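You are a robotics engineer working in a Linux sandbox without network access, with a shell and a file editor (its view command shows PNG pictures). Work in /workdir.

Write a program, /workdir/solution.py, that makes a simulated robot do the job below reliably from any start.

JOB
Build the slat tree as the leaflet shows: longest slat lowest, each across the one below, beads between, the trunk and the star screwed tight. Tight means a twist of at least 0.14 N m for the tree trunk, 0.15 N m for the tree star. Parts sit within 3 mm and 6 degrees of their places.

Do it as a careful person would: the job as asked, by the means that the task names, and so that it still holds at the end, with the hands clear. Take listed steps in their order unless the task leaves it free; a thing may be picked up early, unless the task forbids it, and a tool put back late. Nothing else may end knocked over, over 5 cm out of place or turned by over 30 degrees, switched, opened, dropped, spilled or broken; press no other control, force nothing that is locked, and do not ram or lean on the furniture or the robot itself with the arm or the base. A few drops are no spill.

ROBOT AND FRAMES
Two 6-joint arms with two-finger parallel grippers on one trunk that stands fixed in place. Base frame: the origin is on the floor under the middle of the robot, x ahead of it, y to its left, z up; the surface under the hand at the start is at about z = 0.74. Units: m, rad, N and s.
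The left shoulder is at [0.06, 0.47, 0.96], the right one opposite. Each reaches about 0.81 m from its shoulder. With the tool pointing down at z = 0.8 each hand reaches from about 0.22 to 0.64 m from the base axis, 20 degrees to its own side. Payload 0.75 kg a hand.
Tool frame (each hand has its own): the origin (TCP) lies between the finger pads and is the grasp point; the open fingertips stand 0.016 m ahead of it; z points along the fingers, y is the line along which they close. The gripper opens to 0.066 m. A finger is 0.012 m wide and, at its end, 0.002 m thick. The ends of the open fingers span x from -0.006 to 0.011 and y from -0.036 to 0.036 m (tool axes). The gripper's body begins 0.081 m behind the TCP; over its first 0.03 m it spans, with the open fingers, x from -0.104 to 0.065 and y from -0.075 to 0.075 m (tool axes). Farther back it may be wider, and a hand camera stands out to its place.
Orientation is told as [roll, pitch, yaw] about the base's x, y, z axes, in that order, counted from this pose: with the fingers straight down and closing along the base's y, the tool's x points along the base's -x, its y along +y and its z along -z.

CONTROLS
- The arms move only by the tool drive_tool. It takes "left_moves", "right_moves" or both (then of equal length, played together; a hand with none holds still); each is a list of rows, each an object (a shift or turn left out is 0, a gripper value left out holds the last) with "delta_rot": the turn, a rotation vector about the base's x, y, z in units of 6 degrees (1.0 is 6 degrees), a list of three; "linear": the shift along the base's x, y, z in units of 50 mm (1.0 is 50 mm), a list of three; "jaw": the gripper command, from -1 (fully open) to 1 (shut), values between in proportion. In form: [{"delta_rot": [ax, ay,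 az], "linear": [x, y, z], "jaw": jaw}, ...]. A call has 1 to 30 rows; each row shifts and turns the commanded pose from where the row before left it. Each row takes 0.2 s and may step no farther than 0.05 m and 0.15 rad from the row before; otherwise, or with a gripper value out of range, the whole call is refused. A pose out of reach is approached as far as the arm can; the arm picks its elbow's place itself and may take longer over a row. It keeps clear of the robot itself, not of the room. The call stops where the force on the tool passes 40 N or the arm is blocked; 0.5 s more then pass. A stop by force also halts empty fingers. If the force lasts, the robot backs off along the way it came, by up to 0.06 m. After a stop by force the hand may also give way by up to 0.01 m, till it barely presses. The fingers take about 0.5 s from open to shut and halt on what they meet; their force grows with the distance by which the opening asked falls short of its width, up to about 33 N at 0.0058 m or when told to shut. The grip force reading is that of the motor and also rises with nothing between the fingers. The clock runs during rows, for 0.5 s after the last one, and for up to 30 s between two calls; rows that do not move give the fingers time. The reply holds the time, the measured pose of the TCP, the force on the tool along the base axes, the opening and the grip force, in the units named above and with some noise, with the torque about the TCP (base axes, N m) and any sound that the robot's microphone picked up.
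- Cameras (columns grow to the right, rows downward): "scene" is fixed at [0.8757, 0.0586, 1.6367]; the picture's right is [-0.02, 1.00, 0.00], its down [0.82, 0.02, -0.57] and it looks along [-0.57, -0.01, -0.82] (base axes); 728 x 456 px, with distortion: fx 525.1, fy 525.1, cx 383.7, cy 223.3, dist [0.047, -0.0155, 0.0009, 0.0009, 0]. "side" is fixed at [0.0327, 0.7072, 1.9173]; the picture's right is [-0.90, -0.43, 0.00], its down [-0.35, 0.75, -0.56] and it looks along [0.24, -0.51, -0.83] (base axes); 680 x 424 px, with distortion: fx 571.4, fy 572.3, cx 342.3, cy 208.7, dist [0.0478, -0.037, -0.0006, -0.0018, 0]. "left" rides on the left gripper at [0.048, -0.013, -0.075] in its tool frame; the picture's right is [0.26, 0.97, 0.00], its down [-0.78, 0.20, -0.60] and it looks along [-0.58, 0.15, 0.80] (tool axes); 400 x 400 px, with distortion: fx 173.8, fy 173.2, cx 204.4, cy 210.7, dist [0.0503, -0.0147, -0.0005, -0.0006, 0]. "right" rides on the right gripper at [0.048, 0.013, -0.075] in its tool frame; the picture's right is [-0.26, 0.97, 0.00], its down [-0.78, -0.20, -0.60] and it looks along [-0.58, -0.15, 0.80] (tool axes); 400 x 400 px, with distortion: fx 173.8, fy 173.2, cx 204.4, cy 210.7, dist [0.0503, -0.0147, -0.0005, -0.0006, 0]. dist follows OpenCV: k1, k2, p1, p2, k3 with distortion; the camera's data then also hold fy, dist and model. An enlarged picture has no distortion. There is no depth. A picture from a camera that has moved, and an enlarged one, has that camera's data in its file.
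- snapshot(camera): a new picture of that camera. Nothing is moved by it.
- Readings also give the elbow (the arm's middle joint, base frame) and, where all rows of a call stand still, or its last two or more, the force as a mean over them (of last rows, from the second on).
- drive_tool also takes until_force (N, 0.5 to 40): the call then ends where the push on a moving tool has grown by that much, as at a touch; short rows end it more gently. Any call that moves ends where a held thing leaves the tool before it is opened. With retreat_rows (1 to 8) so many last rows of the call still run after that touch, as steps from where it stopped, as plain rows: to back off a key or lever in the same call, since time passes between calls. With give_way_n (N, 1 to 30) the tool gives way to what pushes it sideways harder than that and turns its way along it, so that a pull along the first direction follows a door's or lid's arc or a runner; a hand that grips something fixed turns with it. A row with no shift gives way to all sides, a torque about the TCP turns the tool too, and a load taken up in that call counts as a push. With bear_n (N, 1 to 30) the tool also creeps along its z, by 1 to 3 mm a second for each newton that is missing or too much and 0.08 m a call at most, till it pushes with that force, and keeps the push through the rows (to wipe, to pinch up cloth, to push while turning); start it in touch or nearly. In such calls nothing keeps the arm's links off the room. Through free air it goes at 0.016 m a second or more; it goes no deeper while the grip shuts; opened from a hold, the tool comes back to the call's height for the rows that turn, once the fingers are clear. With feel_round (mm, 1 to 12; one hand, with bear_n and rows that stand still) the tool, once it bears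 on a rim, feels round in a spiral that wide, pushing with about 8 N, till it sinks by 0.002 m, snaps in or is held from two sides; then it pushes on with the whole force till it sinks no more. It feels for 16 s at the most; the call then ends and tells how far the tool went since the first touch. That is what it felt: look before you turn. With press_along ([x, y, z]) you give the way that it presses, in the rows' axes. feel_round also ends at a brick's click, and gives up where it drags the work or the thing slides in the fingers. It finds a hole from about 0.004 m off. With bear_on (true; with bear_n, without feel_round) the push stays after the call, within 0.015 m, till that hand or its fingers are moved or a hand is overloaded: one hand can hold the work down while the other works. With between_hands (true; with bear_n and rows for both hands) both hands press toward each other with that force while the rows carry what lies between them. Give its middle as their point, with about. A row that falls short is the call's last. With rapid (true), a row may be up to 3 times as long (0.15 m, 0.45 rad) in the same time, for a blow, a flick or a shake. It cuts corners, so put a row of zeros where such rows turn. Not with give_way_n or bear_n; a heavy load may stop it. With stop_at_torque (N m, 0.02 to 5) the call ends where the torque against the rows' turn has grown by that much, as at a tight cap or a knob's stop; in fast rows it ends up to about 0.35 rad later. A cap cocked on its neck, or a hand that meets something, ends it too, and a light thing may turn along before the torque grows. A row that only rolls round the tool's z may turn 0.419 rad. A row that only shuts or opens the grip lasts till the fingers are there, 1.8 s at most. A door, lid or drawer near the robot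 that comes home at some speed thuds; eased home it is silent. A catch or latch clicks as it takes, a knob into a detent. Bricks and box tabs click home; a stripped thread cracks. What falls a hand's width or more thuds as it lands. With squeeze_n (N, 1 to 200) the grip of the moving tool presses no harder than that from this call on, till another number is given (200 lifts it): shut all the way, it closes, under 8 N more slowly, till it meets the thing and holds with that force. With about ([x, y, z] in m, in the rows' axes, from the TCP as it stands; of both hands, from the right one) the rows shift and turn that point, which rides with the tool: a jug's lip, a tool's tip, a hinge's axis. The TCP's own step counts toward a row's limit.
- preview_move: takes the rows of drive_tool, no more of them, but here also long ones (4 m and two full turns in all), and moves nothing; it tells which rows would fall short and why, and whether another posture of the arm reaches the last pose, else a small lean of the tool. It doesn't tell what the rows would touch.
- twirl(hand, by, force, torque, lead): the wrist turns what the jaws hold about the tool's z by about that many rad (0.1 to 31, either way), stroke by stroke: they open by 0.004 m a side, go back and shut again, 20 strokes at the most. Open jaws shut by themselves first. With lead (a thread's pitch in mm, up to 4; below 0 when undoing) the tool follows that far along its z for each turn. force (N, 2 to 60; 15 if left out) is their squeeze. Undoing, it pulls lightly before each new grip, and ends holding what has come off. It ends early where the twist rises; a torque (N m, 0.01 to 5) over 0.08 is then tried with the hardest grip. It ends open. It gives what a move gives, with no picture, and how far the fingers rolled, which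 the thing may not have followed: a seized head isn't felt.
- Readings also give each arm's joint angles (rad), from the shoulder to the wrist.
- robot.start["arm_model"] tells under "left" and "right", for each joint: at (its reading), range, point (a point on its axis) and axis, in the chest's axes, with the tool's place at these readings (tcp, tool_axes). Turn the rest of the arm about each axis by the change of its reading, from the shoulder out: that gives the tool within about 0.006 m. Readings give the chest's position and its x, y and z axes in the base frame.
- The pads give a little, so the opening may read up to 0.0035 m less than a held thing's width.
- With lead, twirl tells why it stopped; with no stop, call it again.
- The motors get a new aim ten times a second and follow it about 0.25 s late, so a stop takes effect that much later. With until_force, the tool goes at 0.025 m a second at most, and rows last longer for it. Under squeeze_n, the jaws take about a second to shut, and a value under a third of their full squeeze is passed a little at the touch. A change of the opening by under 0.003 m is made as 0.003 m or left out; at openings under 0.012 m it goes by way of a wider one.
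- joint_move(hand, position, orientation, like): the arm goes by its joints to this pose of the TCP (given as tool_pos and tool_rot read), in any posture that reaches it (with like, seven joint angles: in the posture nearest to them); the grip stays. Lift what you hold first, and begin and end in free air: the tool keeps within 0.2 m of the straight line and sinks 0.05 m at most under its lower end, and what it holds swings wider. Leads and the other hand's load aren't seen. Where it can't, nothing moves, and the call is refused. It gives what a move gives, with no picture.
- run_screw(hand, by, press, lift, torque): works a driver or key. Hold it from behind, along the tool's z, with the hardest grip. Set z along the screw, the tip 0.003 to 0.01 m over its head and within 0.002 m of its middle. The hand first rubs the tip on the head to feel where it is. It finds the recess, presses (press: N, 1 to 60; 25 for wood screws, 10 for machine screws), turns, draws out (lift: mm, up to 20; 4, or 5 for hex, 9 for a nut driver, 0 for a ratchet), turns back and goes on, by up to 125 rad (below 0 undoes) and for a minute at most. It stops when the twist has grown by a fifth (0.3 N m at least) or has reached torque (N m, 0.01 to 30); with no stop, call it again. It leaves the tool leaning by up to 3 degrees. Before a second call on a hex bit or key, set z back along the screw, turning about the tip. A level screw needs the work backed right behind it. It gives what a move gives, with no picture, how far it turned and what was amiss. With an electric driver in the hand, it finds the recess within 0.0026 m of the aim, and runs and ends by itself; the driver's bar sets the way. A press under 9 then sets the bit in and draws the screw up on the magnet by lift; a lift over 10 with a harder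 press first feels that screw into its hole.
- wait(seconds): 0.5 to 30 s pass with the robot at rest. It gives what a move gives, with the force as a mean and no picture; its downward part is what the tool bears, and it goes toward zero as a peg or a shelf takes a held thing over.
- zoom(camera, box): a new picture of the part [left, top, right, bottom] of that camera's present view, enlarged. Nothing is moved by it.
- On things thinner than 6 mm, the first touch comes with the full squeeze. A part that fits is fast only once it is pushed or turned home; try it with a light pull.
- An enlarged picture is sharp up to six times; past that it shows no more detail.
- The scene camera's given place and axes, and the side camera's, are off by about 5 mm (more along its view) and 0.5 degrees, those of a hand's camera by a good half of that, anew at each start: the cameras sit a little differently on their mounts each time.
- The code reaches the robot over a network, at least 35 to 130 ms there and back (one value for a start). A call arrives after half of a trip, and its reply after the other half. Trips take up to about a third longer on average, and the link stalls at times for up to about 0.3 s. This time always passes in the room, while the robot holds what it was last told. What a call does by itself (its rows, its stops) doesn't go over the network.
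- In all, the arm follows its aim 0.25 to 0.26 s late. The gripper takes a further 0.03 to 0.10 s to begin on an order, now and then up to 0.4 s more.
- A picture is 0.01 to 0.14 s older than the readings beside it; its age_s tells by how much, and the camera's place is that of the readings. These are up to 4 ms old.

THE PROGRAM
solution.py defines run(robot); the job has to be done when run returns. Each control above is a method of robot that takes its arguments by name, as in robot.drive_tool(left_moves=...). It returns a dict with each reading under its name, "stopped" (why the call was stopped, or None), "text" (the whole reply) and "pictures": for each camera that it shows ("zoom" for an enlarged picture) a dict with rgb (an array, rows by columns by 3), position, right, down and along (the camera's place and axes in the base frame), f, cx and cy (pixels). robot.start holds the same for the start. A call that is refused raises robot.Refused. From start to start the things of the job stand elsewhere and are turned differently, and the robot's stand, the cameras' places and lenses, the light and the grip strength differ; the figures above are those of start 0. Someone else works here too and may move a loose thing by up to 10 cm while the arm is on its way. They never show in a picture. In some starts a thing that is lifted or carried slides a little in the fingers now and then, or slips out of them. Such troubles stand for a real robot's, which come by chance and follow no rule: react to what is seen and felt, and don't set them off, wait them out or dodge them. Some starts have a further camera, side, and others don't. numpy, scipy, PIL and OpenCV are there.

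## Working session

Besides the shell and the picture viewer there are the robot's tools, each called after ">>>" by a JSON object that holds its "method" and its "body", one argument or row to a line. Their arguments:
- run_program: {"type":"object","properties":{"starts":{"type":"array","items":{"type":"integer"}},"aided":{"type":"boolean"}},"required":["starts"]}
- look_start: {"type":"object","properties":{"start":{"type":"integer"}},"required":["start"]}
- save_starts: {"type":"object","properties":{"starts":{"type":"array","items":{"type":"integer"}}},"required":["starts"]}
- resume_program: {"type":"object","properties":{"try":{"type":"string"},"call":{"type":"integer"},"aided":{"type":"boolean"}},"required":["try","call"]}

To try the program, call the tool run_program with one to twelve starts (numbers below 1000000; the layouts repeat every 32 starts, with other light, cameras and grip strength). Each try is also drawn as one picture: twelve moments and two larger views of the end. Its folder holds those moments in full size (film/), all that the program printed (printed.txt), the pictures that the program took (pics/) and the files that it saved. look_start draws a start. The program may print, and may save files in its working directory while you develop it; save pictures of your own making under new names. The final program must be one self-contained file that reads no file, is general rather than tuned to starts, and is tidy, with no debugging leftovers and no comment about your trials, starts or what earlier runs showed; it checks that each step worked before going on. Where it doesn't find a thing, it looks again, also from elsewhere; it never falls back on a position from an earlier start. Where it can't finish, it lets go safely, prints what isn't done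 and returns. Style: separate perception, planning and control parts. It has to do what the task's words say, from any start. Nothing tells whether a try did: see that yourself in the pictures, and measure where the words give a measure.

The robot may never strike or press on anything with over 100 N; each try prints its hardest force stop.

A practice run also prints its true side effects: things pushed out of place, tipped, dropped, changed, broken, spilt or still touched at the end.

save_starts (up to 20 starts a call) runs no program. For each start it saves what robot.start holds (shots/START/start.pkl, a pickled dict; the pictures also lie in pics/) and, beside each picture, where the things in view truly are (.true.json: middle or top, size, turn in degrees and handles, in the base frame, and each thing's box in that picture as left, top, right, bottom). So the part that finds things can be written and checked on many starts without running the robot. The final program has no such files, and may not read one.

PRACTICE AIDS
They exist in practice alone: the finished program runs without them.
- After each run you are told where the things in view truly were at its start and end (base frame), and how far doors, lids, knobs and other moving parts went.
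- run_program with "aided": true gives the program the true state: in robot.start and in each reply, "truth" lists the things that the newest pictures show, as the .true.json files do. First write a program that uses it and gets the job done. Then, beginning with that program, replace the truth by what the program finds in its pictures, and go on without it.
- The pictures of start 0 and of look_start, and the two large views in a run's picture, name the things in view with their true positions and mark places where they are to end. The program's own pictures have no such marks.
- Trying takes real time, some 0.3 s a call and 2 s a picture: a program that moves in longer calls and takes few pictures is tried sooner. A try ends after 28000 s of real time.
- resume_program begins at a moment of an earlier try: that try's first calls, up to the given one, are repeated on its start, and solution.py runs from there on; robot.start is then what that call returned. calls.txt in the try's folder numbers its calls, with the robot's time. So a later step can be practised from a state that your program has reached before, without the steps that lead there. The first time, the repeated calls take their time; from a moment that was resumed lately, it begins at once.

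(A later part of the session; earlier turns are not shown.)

>>> {"method": "run_program", "body": {
  "starts": [134,135,136,137,138,139,140,141,142,143,144,145],
  "aided": true
}}

```text
start 134: the program ran to its end; ended at 1355 s after 849 calls; force stops 0; side effects: none; picture: runs/033_start134/film.png
truly, at the start (base frame, m): cast stone base middle [0.409, 0.044, 0.758], turned -100.0 degrees; tree slat middle [0.369, 0.256, 0.745], turned -94.0 degrees; barrel bead middle [0.28, 0.02, 0.747], turned 147.0 degrees; tree slat middle [0.526, 0.269, 0.745], turned -92.0 degrees; barrel bead middle [0.384, -0.11, 0.747], turned 178.0 degrees; tree slat middle [0.228, 0.24, 0.745], turned -92.0 degrees; barrel bead middle [0.281, -0.128, 0.747], turned -151.0 degrees; tree slat middle [0.475, 0.239, 0.745], turned -90.0 degrees; barrel bead middle [0.365, -0.223, 0.747], turned 150.0 degrees; tree slat middle [0.294, 0.149, 0.745], turned -103.0 degrees; barrel bead middle [0.354, -0.267, 0.747], turned 144.0 degrees; tree slat middle [0.424, 0.257, 0.745], turned -81.0 degrees; tree trunk middle [0.442, -0.125, 0.838], turned -177.0 degrees; tree star middle [0.446, -0.205, 0.781], turned -87.0 degrees; trunk holder middle [0.444, -0.165, 0.748], turned -87.0 degrees; ring quarter middle [0.276, -0.385, 0.749], turned -92.0 degrees
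truly, at the end (base frame, m): cast stone base middle [0.332, -0.05, 0.758], turned -122.0 degrees; tree slat middle [0.333, -0.05, 0.805], turned 145.0 degrees; barrel bead middle [0.332, -0.05, 0.895], turned -101.0 degrees; tree slat middle [0.333, -0.05, 0.831], turned -124.0 degrees; barrel bead middle [0.332, -0.05, 0.921], turned 93.0 degrees; tree slat middle [0.333, -0.05, 0.856], turned -35.0 degrees; barrel bead middle [0.333, -0.05, 0.818], turned -164.0 degrees; tree slat middle [0.332, -0.05, 0.882], turned 56.0 degrees; barrel bead middle [0.333, -0.05, 0.844], turned -163.0 degrees; tree slat middle [0.332, -0.05, 0.908], turned 145.0 degrees; barrel bead middle [0.332, -0.05, 0.869], turned -176.0 degrees; tree slat middle [0.332, -0.05, 0.934], turned 55.0 degrees; tree trunk middle [0.332, -0.05, 0.858], turned -34.0 degrees; tree star middle [0.332, -0.05, 0.973], turned -19.0 degrees; ring quarter middle [0.276, -0.385, 0.749], turned -92.0 degrees; ring quarter middle [0.381, -0.385, 0.749], turned -88.0 degrees
The tree is built.
calls 849 sim 1350 real 2044 cpu 109

start 135: the program ran to its end; ended at 1577 s after 1030 calls; force stops 0; side effects: none; picture: runs/033_start135/film.png
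truly, at the start (base frame, m): cast stone base middle [0.439, 0.083, 0.758], turned -100.0 degrees; tree slat middle [0.466, 0.25, 0.745], turned -89.0 degrees; barrel bead middle [0.477, -0.071, 0.747], turned -161.0 degrees; tree slat middle [0.652, 0.226, 0.745], turned -92.0 degrees; barrel bead middle [0.613, -0.008, 0.747], turned -44.0 degrees; tree slat middle [0.34, 0.239, 0.745], turned -87.0 degrees; barrel bead middle [0.456, -0.148, 0.747], turned -42.0 degrees; tree slat middle [0.575, 0.128, 0.745], turned -113.0 degrees; barrel bead middle [0.47, -0.217, 0.747], turned 165.0 degrees; tree slat middle [0.395, 0.236, 0.745], turned 75.0 degrees; barrel bead middle [0.33, -0.204, 0.747], turned 92.0 degrees; tree slat middle [0.549, 0.238, 0.745], turned -84.0 degrees; tree trunk middle [0.61, -0.128, 0.838], turned 158.0 degrees; tree star middle [0.58, -0.202, 0.781], turned -112.0 degrees; ring quarter middle [0.376, -0.385, 0.749], turned -92.0 degrees; trunk holder middle [0.595, -0.165, 0.748], turned -112.0 degrees
truly, at the end (base frame, m): cast stone base middle [0.356, -0.049, 0.758], turned -127.0 degrees; tree slat middle [0.356, -0.049, 0.805], turned 135.0 degrees; barrel bead middle [0.356, -0.049, 0.818], turned 146.0 degrees; tree slat middle [0.356, -0.049, 0.831], turned -134.0 degrees; barrel bead middle [0.356, -0.049, 0.921], turned -53.0 degrees; tree slat middle [0.356, -0.049, 0.856], turned 137.0 degrees; barrel bead middle [0.356, -0.049, 0.844], turned -22.0 degrees; tree slat middle [0.356, -0.049, 0.882], turned -136.0 degrees; barrel bead middle [0.356, -0.049, 0.895], turned 133.0 degrees; tree slat middle [0.356, -0.049, 0.908], turned -46.0 degrees; barrel bead middle [0.356, -0.05, 0.869], turned 92.0 degrees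; tree slat middle [0.356, -0.049, 0.934], turned -139.0 degrees; tree trunk middle [0.356, -0.049, 0.858], turned 179.0 degrees; tree star middle [0.356, -0.049, 0.973], turned -82.0 degrees; ring quarter middle [0.376, -0.385, 0.749], turned -92.0 degrees; ring quarter middle [0.481, -0.386, 0.749], turned -88.0 degrees
To thread slat 1: the slat slipped out of the left hand
To put the star on: the star does not go over its pin
The tree is built.
calls 1030 sim 1571 real 2408 cpu 150

start 136: the program ran to its end; ended at 1415 s after 887 calls; force stops 0; side effects: none; picture: runs/033_start136/film.png
truly, at the start (base frame, m): cast stone base middle [0.399, -0.002, 0.758], turned -12.0 degrees; tree slat middle [0.357, 0.207, 0.745], turned -86.0 degrees; barrel bead middle [0.298, -0.037, 0.747], turned -56.0 degrees; tree slat middle [0.554, 0.146, 0.745], turned -88.0 degrees; barrel bead middle [0.438, -0.162, 0.747], turned -169.0 degrees; tree slat middle [0.258, 0.109, 0.745], turned 89.0 degrees; barrel bead middle [0.41, -0.261, 0.747], turned 173.0 degrees; tree slat middle [0.487, 0.132, 0.745], turned -93.0 degrees; barrel bead middle [0.249, -0.199, 0.747], turned 159.0 degrees; tree slat middle [0.309, 0.2, 0.745], turned -87.0 degrees; barrel bead middle [0.397, -0.316, 0.747], turned -170.0 degrees; tree slat middle [0.427, 0.187, 0.745], turned -85.0 degrees; tree trunk middle [0.52, -0.07, 0.838], turned -175.0 degrees; tree star middle [0.527, -0.149, 0.781], turned -85.0 degrees; trunk holder middle [0.523, -0.109, 0.748], turned -85.0 degrees
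truly, at the end (base frame, m): cast stone base middle [0.362, -0.07, 0.758], turned -23.0 degrees; tree slat middle [0.362, -0.07, 0.805], turned 142.0 degrees; barrel bead middle [0.361, -0.07, 0.921], turned -64.0 degrees; tree slat middle [0.362, -0.07, 0.831], turned -128.0 degrees; barrel bead middle [0.362, -0.07, 0.818], turned 57.0 degrees; tree slat middle [0.362, -0.07, 0.856], turned -38.0 degrees; barrel bead middle [0.361, -0.07, 0.869], turned -62.0 degrees; tree slat middle [0.361, -0.07, 0.882], turned -129.0 degrees; barrel bead middle [0.361, -0.07, 0.844], turned 50.0 degrees; tree slat middle [0.361, -0.069, 0.908], turned 140.0 degrees; barrel bead middle [0.361, -0.07, 0.895], turned -154.0 degrees; tree slat middle [0.361, -0.07, 0.934], turned -130.0 degrees; tree trunk middle [0.362, -0.07, 0.858], turned -174.0 degrees; tree star middle [0.362, -0.07, 0.973], turned -34.0 degrees; ring quarter middle [0.276, -0.435, 0.749], turned -92.0 degrees; ring quarter middle [0.381, -0.435, 0.749], turned -88.0 degrees
To thread bead 3: the bead slipped out of the right hand
The tree is built.
calls 887 sim 1411 real 2219 cpu 151

start 137: the program ran to its end; ended at 1502 s after 918 calls; force stops 0; side effects: none; picture: runs/033_start137/film.png
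truly, at the start (base frame, m): cast stone base middle [0.493, 0.083, 0.758], turned -164.0 degrees; tree slat middle [0.429, 0.275, 0.745], turned -89.0 degrees; barrel bead middle [0.347, -0.023, 0.747], turned -178.0 degrees; tree slat middle [0.594, 0.312, 0.745], turned -84.0 degrees; barrel bead middle [0.429, -0.039, 0.747], turned 167.0 degrees; tree slat middle [0.304, 0.296, 0.745], turned -83.0 degrees; barrel bead middle [0.286, -0.071, 0.747], turned -167.0 degrees; tree slat middle [0.529, 0.343, 0.745], turned -84.0 degrees; barrel bead middle [0.422, -0.179, 0.747], turned 160.0 degrees; tree slat middle [0.366, 0.268, 0.745], turned -79.0 degrees; barrel bead middle [0.329, -0.163, 0.747], turned 178.0 degrees; tree slat middle [0.472, 0.278, 0.745], turned -92.0 degrees; tree trunk middle [0.549, -0.064, 0.838], turned -178.0 degrees; tree star middle [0.552, -0.144, 0.781], turned -88.0 degrees; ring quarter middle [0.326, -0.335, 0.749], turned -92.0 degrees; trunk holder middle [0.551, -0.104, 0.748], turned -88.0 degrees
truly, at the end (base frame, m): cast stone base middle [0.381, -0.095, 0.758], turned 158.0 degrees; tree slat middle [0.381, -0.095, 0.805], turned 67.0 degrees; barrel bead middle [0.382, -0.095, 0.869], turned 156.0 degrees; tree slat middle [0.381, -0.095, 0.831], turned -23.0 degrees; barrel bead middle [0.381, -0.096, 0.921], turned 144.0 degrees; tree slat middle [0.381, -0.095, 0.857], turned 67.0 degrees; barrel bead middle [0.381, -0.095, 0.844], turned 106.0 degrees; tree slat middle [0.381, -0.095, 0.882], turned -23.0 degrees; barrel bead middle [0.382, -0.095, 0.818], turned -171.0 degrees; tree slat middle [0.382, -0.095, 0.908], turned 67.0 degrees; barrel bead middle [0.382, -0.095, 0.895], turned -169.0 degrees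; tree slat middle [0.382, -0.095, 0.934], turned 157.0 degrees; tree trunk middle [0.381, -0.095, 0.858], turned -178.0 degrees; tree star middle [0.381, -0.095, 0.973], turned -43.0 degrees; ring quarter middle [0.326, -0.335, 0.749], turned -92.0 degrees; ring quarter middle [0.431, -0.335, 0.749], turned -88.0 degrees
The tree is built.
calls 918 sim 1498 real 2225 cpu 120

start 138: the program ran to its end; ended at 1414 s after 885 calls; force stops 0; side effects: none; picture: runs/033_start138/film.png
truly, at the start (base frame, m): cast stone base middle [0.564, 0.093, 0.758], turned 129.0 degrees; tree slat middle [0.476, 0.279, 0.745], turned -92.0 degrees; barrel bead middle [0.349, 0.026, 0.747], turned -180.0 degrees; tree slat middle [0.637, 0.3, 0.745], turned -92.0 degrees; barrel bead middle [0.47, -0.052, 0.747], turned -38.0 degrees; tree slat middle [0.351, 0.227, 0.745], turned -89.0 degrees; barrel bead middle [0.466, -0.097, 0.747], turned -165.0 degrees; tree slat middle [0.594, 0.246, 0.745], turned -91.0 degrees; barrel bead middle [0.386, -0.084, 0.747], turned -169.0 degrees; tree slat middle [0.418, 0.226, 0.745], turned -98.0 degrees; barrel bead middle [0.356, -0.224, 0.747], turned 35.0 degrees; tree slat middle [0.539, 0.259, 0.745], turned -74.0 degrees; tree trunk middle [0.545, -0.049, 0.838], turned -168.0 degrees; tree star middle [0.562, -0.127, 0.781], turned -78.0 degrees; trunk holder middle [0.554, -0.088, 0.748], turned -78.0 degrees; ring quarter middle [0.376, -0.335, 0.749], turned -92.0 degrees
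truly, at the end (base frame, m): cast stone base middle [0.364, -0.061, 0.758], turned 106.0 degrees; tree slat middle [0.364, -0.06, 0.805], turned 148.0 degrees; barrel bead middle [0.363, -0.061, 0.921], turned -163.0 degrees; tree slat middle [0.363, -0.061, 0.831], turned -122.0 degrees; barrel bead middle [0.363, -0.061, 0.895], turned -65.0 degrees; tree slat middle [0.363, -0.061, 0.856], turned 149.0 degrees; barrel bead middle [0.363, -0.061, 0.818], turned -77.0 degrees; tree slat middle [0.363, -0.061, 0.882], turned -122.0 degrees; barrel bead middle [0.363, -0.061, 0.869], turned -148.0 degrees; tree slat middle [0.363, -0.061, 0.908], turned 146.0 degrees; barrel bead middle [0.363, -0.061, 0.844], turned -14.0 degrees; tree slat middle [0.364, -0.061, 0.934], turned -127.0 degrees; tree trunk middle [0.364, -0.061, 0.858], turned -156.0 degrees; tree star middle [0.364, -0.061, 0.973], turned 149.0 degrees; ring quarter middle [0.376, -0.335, 0.749], turned -92.0 degrees; ring quarter middle [0.481, -0.336, 0.749], turned -88.0 degrees
The tree is built.
calls 885 sim 1411 real 2233 cpu 123

start 139: the program ran to its end; ended at 1412 s after 878 calls; force stops 0; side effects: none; picture: runs/033_start139/film.png
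truly, at the start (base frame, m): cast stone base middle [0.392, -0.035, 0.758], turned -121.0 degrees; tree slat middle [0.416, 0.15, 0.745], turned -89.0 degrees; barrel bead middle [0.393, -0.131, 0.747], turned 177.0 degrees; tree slat middle [0.588, 0.188, 0.745], turned -100.0 degrees; barrel bead middle [0.393, -0.183, 0.747], turned -165.0 degrees; tree slat middle [0.268, 0.096, 0.745], turned -89.0 degrees; barrel bead middle [0.297, -0.268, 0.747], turned -176.0 degrees; tree slat middle [0.522, 0.104, 0.745], turned -88.0 degrees; barrel bead middle [0.344, -0.2, 0.747], turned -3.0 degrees; tree slat middle [0.355, 0.096, 0.745], turned -80.0 degrees; barrel bead middle [0.36, -0.32, 0.747], turned 41.0 degrees; tree slat middle [0.47, 0.12, 0.745], turned -75.0 degrees; tree trunk middle [0.514, -0.197, 0.838], turned 170.0 degrees; tree star middle [0.5, -0.276, 0.781], turned -100.0 degrees; trunk holder middle [0.507, -0.236, 0.748], turned -100.0 degrees
truly, at the end (base frame, m): cast stone base middle [0.33, -0.046, 0.758], turned -135.0 degrees; tree slat middle [0.33, -0.047, 0.805], turned 135.0 degrees; barrel bead middle [0.33, -0.046, 0.818], turned 142.0 degrees; tree slat middle [0.33, -0.047, 0.831], turned -136.0 degrees; barrel bead middle [0.33, -0.046, 0.844], turned -161.0 degrees; tree slat middle [0.33, -0.047, 0.857], turned -46.0 degrees; barrel bead middle [0.329, -0.046, 0.869], turned 174.0 degrees; tree slat middle [0.329, -0.046, 0.882], turned -134.0 degrees; barrel bead middle [0.329, -0.046, 0.921], turned 110.0 degrees; tree slat middle [0.329, -0.046, 0.908], turned -47.0 degrees; barrel bead middle [0.329, -0.046, 0.895], turned 58.0 degrees; tree slat middle [0.329, -0.046, 0.934], turned -138.0 degrees; tree trunk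 middle [0.33, -0.046, 0.858], turned 174.0 degrees; tree star middle [0.33, -0.046, 0.973], turned -28.0 degrees; ring quarter middle [0.326, -0.485, 0.749], turned -92.0 degrees; trunk holder middle [0.507, -0.237, 0.748], turned -99.0 degrees
To thread slat 2: the slat slipped out of the left hand
To thread bead 3: the bead slipped out of the right hand
The tree is built.
calls 878 sim 1409 real 2345 cpu 117

start 140: the program ran to its end; ended at 1323 s after 812 calls; force stops 0; side effects: none; picture: runs/033_start140/film.png
truly, at the start (base frame, m): cast stone base middle [0.401, 0.001, 0.758], turned 18.0 degrees; tree slat middle [0.469, 0.202, 0.745], turned -86.0 degrees; barrel bead middle [0.401, -0.154, 0.747], turned -156.0 degrees; tree slat middle [0.636, 0.201, 0.745], turned -86.0 degrees; barrel bead middle [0.442, -0.113, 0.747], turned -179.0 degrees; tree slat middle [0.316, 0.177, 0.745], turned -86.0 degrees; barrel bead middle [0.516, -0.087, 0.747], turned 180.0 degrees; tree slat middle [0.572, 0.206, 0.745], turned -87.0 degrees; barrel bead middle [0.48, -0.165, 0.747], turned 169.0 degrees; tree slat middle [0.367, 0.142, 0.745], turned -95.0 degrees; barrel bead middle [0.351, -0.16, 0.747], turned -52.0 degrees; tree slat middle [0.521, 0.216, 0.745], turned -88.0 degrees; tree trunk middle [0.555, -0.165, 0.838], turned -146.0 degrees; tree star middle [0.599, -0.231, 0.781], turned -56.0 degrees; trunk holder middle [0.577, -0.198, 0.748], turned -56.0 degrees
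truly, at the end (base frame, m): cast stone base middle [0.333, -0.043, 0.758], turned 11.0 degrees; tree slat middle [0.334, -0.043, 0.805], turned 146.0 degrees; barrel bead middle [0.333, -0.043, 0.869], turned -143.0 degrees; tree slat middle [0.334, -0.043, 0.831], turned -123.0 degrees; barrel bead middle [0.333, -0.043, 0.844], turned 159.0 degrees; tree slat middle [0.334, -0.043, 0.857], turned 146.0 degrees; barrel bead middle [0.333, -0.043, 0.895], turned -172.0 degrees; tree slat middle [0.333, -0.043, 0.882], turned -124.0 degrees; barrel bead middle [0.333, -0.043, 0.921], turned -172.0 degrees; tree slat middle [0.333, -0.043, 0.908], turned -34.0 degrees; barrel bead middle [0.333, -0.043, 0.818], turned -58.0 degrees; tree slat middle [0.333, -0.043, 0.934], turned -124.0 degrees; tree trunk middle [0.333, -0.043, 0.858], turned -123.0 degrees; tree star middle [0.333, -0.043, 0.973], turned -10.0 degrees; ring quarter middle [0.376, -0.435, 0.749], turned -92.0 degrees; ring quarter middle [0.481, -0.435, 0.749], turned -88.0 degrees
The tree is built.
calls 812 sim 1320 real 1968 cpu 97

start 141: the program ran to its end; ended at 1376 s after 881 calls; force stops 0; side effects: none; picture: runs/033_start141/film.png
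truly, at the start (base frame, m): cast stone base middle [0.474, 0.051, 0.758], turned -71.0 degrees; tree slat middle [0.42, 0.272, 0.745], turned -83.0 degrees; barrel bead middle [0.283, -0.042, 0.747], turned -137.0 degrees; tree slat middle [0.603, 0.198, 0.745], turned -92.0 degrees; barrel bead middle [0.484, -0.083, 0.747], turned -163.0 degrees; tree slat middle [0.288, 0.151, 0.745], turned -76.0 degrees; barrel bead middle [0.432, -0.078, 0.747], turned -142.0 degrees; tree slat middle [0.536, 0.266, 0.745], turned -71.0 degrees; barrel bead middle [0.395, -0.168, 0.747], turned -150.0 degrees; tree slat middle [0.356, 0.204, 0.745], turned -99.0 degrees; barrel bead middle [0.324, -0.27, 0.747], turned 170.0 degrees; tree slat middle [0.473, 0.25, 0.745], turned -94.0 degrees; tree trunk middle [0.553, -0.073, 0.838], turned 177.0 degrees; tree star middle [0.549, -0.153, 0.781], turned -93.0 degrees; trunk holder middle [0.551, -0.113, 0.748], turned -93.0 degrees; ring quarter middle [0.326, -0.385, 0.749], turned -92.0 degrees
truly, at the end (base frame, m): cast stone base middle [0.358, -0.067, 0.758], turned -92.0 degrees; tree slat middle [0.358, -0.067, 0.805], turned 150.0 degrees; barrel bead middle [0.357, -0.067, 0.869], turned -111.0 degrees; tree slat middle [0.358, -0.067, 0.831], turned -118.0 degrees; barrel bead middle [0.358, -0.067, 0.921], turned -165.0 degrees; tree slat middle [0.357, -0.067, 0.856], turned 152.0 degrees; barrel bead middle [0.358, -0.067, 0.895], turned 180.0 degrees; tree slat middle [0.358, -0.067, 0.882], turned -118.0 degrees; barrel bead middle [0.358, -0.067, 0.818], turned -124.0 degrees; tree slat middle [0.358, -0.066, 0.908], turned 150.0 degrees; barrel bead middle [0.358, -0.067, 0.844], turned -156.0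 degrees; tree slat middle [0.358, -0.067, 0.934], turned 61.0 degrees; tree trunk middle [0.358, -0.067, 0.858], turned -173.0 degrees; tree star middle [0.358, -0.067, 0.973], turned -21.0 degrees; ring quarter middle [0.326, -0.385, 0.749], turned -92.0 degrees; ring quarter middle [0.431, -0.385, 0.749], turned -88.0 degrees
The tree is built.
calls 881 sim 1373 real 2153 cpu 107

start 142: the program ran to its end; ended at 1456 s after 931 calls; force stops 0; side effects: none; picture: runs/033_start142/film.png
truly, at the start (base frame, m): cast stone base middle [0.429, -0.038, 0.758], turned 8.0 degrees; tree slat middle [0.373, 0.153, 0.745], turned -89.0 degrees; barrel bead middle [0.277, -0.132, 0.747], turned 165.0 degrees; tree slat middle [0.537, 0.184, 0.745], turned -97.0 degrees; barrel bead middle [0.385, -0.243, 0.747], turned -161.0 degrees; tree slat middle [0.237, 0.094, 0.745], turned -99.0 degrees; barrel bead middle [0.317, -0.289, 0.747], turned -178.0 degrees; tree slat middle [0.47, 0.154, 0.745], turned -89.0 degrees; barrel bead middle [0.382, -0.199, 0.747], turned 170.0 degrees; tree slat middle [0.315, 0.093, 0.745], turned -103.0 degrees; barrel bead middle [0.333, -0.377, 0.747], turned -158.0 degrees; tree slat middle [0.424, 0.102, 0.745], turned -92.0 degrees; tree trunk middle [0.455, -0.242, 0.838], turned 176.0 degrees; tree star middle [0.449, -0.322, 0.781], turned -94.0 degrees; trunk holder middle [0.452, -0.282, 0.748], turned -94.0 degrees; leaflet middle [0.693, -0.045, 0.873], turned -90.0 degrees
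truly, at the end (base frame, m): cast stone base middle [0.341, -0.046, 0.758], turned 11.0 degrees; tree slat middle [0.341, -0.047, 0.805], turned 131.0 degrees; barrel bead middle [0.341, -0.046, 0.818], turned 116.0 degrees; tree slat middle [0.341, -0.046, 0.831], turned -138.0 degrees; barrel bead middle [0.341, -0.046, 0.869], turned -160.0 degrees; tree slat middle [0.341, -0.047, 0.857], turned -48.0 degrees; barrel bead middle [0.341, -0.047, 0.895], turned -136.0 degrees; tree slat middle [0.341, -0.046, 0.882], turned -137.0 degrees; barrel bead middle [0.341, -0.046, 0.844], turned 161.0 degrees; tree slat middle [0.341, -0.046, 0.908], turned -47.0 degrees; barrel bead middle [0.341, -0.046, 0.921], turned -162.0 degrees; tree slat middle [0.341, -0.046, 0.934], turned -137.0 degrees; tree trunk middle [0.341, -0.046, 0.858], turned -33.0 degrees; tree star middle [0.341, -0.046, 0.973], turned -20.0 degrees; trunk holder middle [0.452, -0.282, 0.748], turned -94.0 degrees; ring quarter middle [0.276, -0.485, 0.749], turned -92.0 degrees
To put the trunk on the base: the base is not where it was
To thread bead 4: the right hand was stopped: stopped in row 5 (right hand): the held thing left the tool; the commanded pose is now the measured one
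The tree is built.
calls 931 sim 1451 real 2207 cpu 136

start 143: the program ran to its end; ended at 1417 s after 876 calls; force stops 0; side effects: none; picture: runs/033_start143/film.png
truly, at the start (base frame, m): cast stone base middle [0.59, 0.116, 0.758], turned 90.0 degrees; tree slat middle [0.465, 0.294, 0.745], turned -86.0 degrees; barrel bead middle [0.355, -0.02, 0.747], turned 145.0 degrees; tree slat middle [0.651, 0.287, 0.745], turned -104.0 degrees; barrel bead middle [0.602, -0.004, 0.747], turned -173.0 degrees; tree slat middle [0.346, 0.342, 0.745], turned -104.0 degrees; barrel bead middle [0.438, -0.055, 0.747], turned -172.0 degrees; tree slat middle [0.579, 0.316, 0.745], turned -105.0 degrees; barrel bead middle [0.366, -0.141, 0.747], turned 157.0 degrees; tree slat middle [0.408, 0.19, 0.745], turned -100.0 degrees; barrel bead middle [0.449, -0.207, 0.747], turned -137.0 degrees; tree slat middle [0.517, 0.278, 0.745], turned -90.0 degrees; tree trunk middle [0.54, -0.126, 0.838], turned 176.0 degrees; tree star middle [0.535, -0.206, 0.781], turned -94.0 degrees; trunk holder middle [0.537, -0.166, 0.748], turned -94.0 degrees; ring quarter middle [0.376, -0.335, 0.749], turned -92.0 degrees
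truly, at the end (base frame, m): cast stone base middle [0.356, -0.051, 0.758], turned 53.0 degrees; tree slat middle [0.356, -0.051, 0.805], turned 147.0 degrees; barrel bead middle [0.356, -0.051, 0.921], turned -152.0 degrees; tree slat middle [0.356, -0.05, 0.831], turned -121.0 degrees; barrel bead middle [0.356, -0.051, 0.869], turned 149.0 degrees; tree slat middle [0.356, -0.051, 0.857], turned 147.0 degrees; barrel bead middle [0.356, -0.051, 0.895], turned -128.0 degrees; tree slat middle [0.356, -0.051, 0.882], turned -123.0 degrees; barrel bead middle [0.356, -0.051, 0.818], turned 145.0 degrees; tree slat middle [0.356, -0.051, 0.908], turned 147.0 degrees; barrel bead middle [0.356, -0.051, 0.844], turned -107.0 degrees; tree slat middle [0.356, -0.051, 0.934], turned 56.0 degrees; tree trunk middle [0.356, -0.051, 0.858], turned -158.0 degrees; tree star middle [0.356, -0.051, 0.973], turned -24.0 degrees; ring quarter middle [0.376, -0.335, 0.749], turned -92.0 degrees; ring quarter middle [0.481, -0.336, 0.749], turned -88.0 degrees
The tree is built.
calls 876 sim 1414 real 2160 cpu 112

start 144: the program ran to its end; ended at 650 s after 387 calls; force stops 0; side effects: none; picture: runs/033_start144/film.png
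truly, at the start (base frame, m): cast stone base middle [0.477, 0.081, 0.758], turned 84.0 degrees; tree slat middle [0.421, 0.245, 0.745], turned -94.0 degrees; barrel bead middle [0.372, -0.046, 0.747], turned -90.0 degrees; tree slat middle [0.576, 0.252, 0.745], turned -86.0 degrees; barrel bead middle [0.414, -0.048, 0.747], turned -37.0 degrees; tree slat middle [0.303, 0.253, 0.745], turned 91.0 degrees; barrel bead middle [0.321, -0.131, 0.747], turned 171.0 degrees; tree slat middle [0.52, 0.297, 0.745], turned -85.0 degrees; barrel bead middle [0.362, -0.142, 0.747], turned 167.0 degrees; tree slat middle [0.364, 0.262, 0.745], turned -77.0 degrees; barrel bead middle [0.429, -0.28, 0.747], turned 160.0 degrees; tree slat middle [0.495, 0.188, 0.745], turned -79.0 degrees; tree trunk middle [0.528, -0.069, 0.838], turned 157.0 degrees; tree star middle [0.497, -0.143, 0.781], turned -113.0 degrees; trunk holder middle [0.513, -0.106, 0.748], turned -113.0 degrees; ring quarter middle [0.326, -0.385, 0.749], turned -92.0 degrees
truly, at the end (base frame, m): cast stone base middle [0.321, -0.03, 0.758], turned 70.0 degrees; tree slat middle [0.421, 0.245, 0.745], turned -94.0 degrees; barrel bead middle [0.381, -0.181, 0.747], turned -110.0 degrees; tree slat middle [0.576, 0.252, 0.745], turned -86.0 degrees; barrel bead middle [0.422, -0.16, 0.747], turned -38.0 degrees; tree slat middle [0.303, 0.253, 0.745], turned 91.0 degrees; barrel bead middle [0.321, -0.131, 0.747], turned 171.0 degrees; tree slat middle [0.52, 0.297, 0.745], turned -85.0 degrees; barrel bead middle [0.362, -0.142, 0.747], turned 167.0 degrees; tree slat middle [0.364, 0.262, 0.745], turned -77.0 degrees; barrel bead middle [0.429, -0.28, 0.747], turned 160.0 degrees; tree slat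 middle [0.495, 0.188, 0.745], turned -79.0 degrees; tree trunk middle [0.286, 0.122, 0.833], turned -168.0 degrees; tree star middle [0.497, -0.143, 0.781], turned -113.0 degrees; ring quarter middle [0.326, -0.385, 0.749], turned -92.0 degrees; ring quarter middle [0.431, -0.385, 0.749], turned -88.0 degrees
To set the base within reach: the bead is not where it was
To put the trunk on the base: the base is not where it was
To put the trunk on the base: the base is not where it was
To put the trunk on the base: the base is not where it was
To put the trunk on the base: the base is not where it was
To put the trunk on the base: the base is not where it was
To put the trunk on the base: the base is not where it was
To put the trunk on the base: the base is not where it was
Not done: put the trunk on the base; screw the trunk tight; thread slat 1; thread bead 1; thread slat 2; set slat 2 across; thread bead 2; thread slat 3; set slat 3 across; thread bead 3; thread slat 4; set slat 4 across; thread bead 4; thread slat 5; set slat 5 across; thread bead 5; thread slat 6; set slat 6 across; check the slats; put the star on; screw the star tight; check the tree
calls 387 sim 650 real 725 cpu 109

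start 145: the program ran to its end; ended at 1439 s after 877 calls; force stops 0; side effects: none; picture: runs/033_start145/film.png
truly, at the start (base frame, m): cast stone base middle [0.456, -0.017, 0.758], turned 115.0 degrees; tree slat middle [0.364, 0.211, 0.745], turned -87.0 degrees; barrel bead middle [0.249, -0.023, 0.747], turned 170.0 degrees; tree slat middle [0.551, 0.158, 0.745], turned -82.0 degrees; barrel bead middle [0.251, -0.112, 0.747], turned -175.0 degrees; tree slat middle [0.247, 0.161, 0.745], turned -105.0 degrees; barrel bead middle [0.291, -0.164, 0.747], turned 160.0 degrees; tree slat middle [0.472, 0.194, 0.745], turned -87.0 degrees; barrel bead middle [0.29, -0.243, 0.747], turned 162.0 degrees; tree slat middle [0.312, 0.174, 0.745], turned -84.0 degrees; barrel bead middle [0.343, -0.184, 0.747], turned -166.0 degrees; tree slat middle [0.421, 0.205, 0.745], turned -88.0 degrees; tree trunk middle [0.449, -0.193, 0.838], turned -168.0 degrees; tree star middle [0.465, -0.272, 0.781], turned -78.0 degrees; trunk holder middle [0.457, -0.232, 0.748], turned -78.0 degrees; ring quarter middle [0.381, -0.435, 0.749], turned -88.0 degrees
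truly, at the end (base frame, m): cast stone base middle [0.337, -0.046, 0.758], turned 124.0 degrees; tree slat middle [0.336, -0.047, 0.805], turned 142.0 degrees; barrel bead middle [0.336, -0.047, 0.895], turned -171.0 degrees; tree slat middle [0.337, -0.047, 0.831], turned -128.0 degrees; barrel bead middle [0.336, -0.047, 0.921], turned -156.0 degrees; tree slat middle [0.336, -0.047, 0.857], turned -39.0 degrees; barrel bead middle [0.337, -0.046, 0.818], turned 142.0 degrees; tree slat middle [0.336, -0.047, 0.882], turned 52.0 degrees; barrel bead middle [0.337, -0.047, 0.869], turned 161.0 degrees; tree slat middle [0.336, -0.047, 0.908], turned 140.0 degrees; barrel bead middle [0.336, -0.047, 0.844], turned -170.0 degrees; tree slat middle [0.336, -0.046, 0.934], turned 51.0 degrees; tree trunk middle [0.337, -0.046, 0.858], turned 2.0 degrees; tree star middle [0.337, -0.046, 0.973], turned -24.0 degrees; ring quarter middle [0.276, -0.435, 0.749], turned -92.0 degrees; ring quarter middle [0.381, -0.435, 0.749], turned -88.0 degrees
The tree is built.
calls 877 sim 1436 real 2185 cpu 123
```

```bash
cd /workdir; df -h . | tail -1; ls runs | tail -20; for d in runs/033_start*; do echo $d; grep -h SETBACK $d/trace.txt; done
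```

```text
/dev/vda        252G   21G   61G  26% /
032_start126
032_start127
032_start128
032_start129
032_start130
032_start131
032_start132
032_start133
033_start134
033_start135
033_start136
033_start137
033_start138
033_start139
033_start140
033_start141
033_start142
033_start143
033_start144
033_start145
runs/033_start134
runs/033_start135
 216   371    SETBACK the slat slipped out of the left hand
 868  1291    SETBACK the star does not go over its pin
runs/033_start136
 462   757    SETBACK the bead slipped out of the right hand
runs/033_start137
runs/033_start138
runs/033_start139
 323   542    SETBACK the slat slipped out of the left hand
 493   800    SETBACK the bead slipped out of the right hand
runs/033_start140
runs/033_start141
runs/033_start142
  74   117    SETBACK the base is not where it was
 646  1001   SETBACK the right hand was stopped: stopped in row 5 (right hand): the held thing left the tool; the commanded pose is now the measured one
runs/033_start143
runs/033_start144
  33    66    SETBACK the bead is not where it was
 157   248    SETBACK the base is not where it was
 190   300    SETBACK the base is not where it was
 223   357    SETBACK the base is not where it was
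 256   416    SETBACK the base is not where it was
 289   471    SETBACK the base is not where it was
 322   528    SETBACK the base is not where it was
 356   589    SETBACK the base is not where it was
runs/033_start145
```

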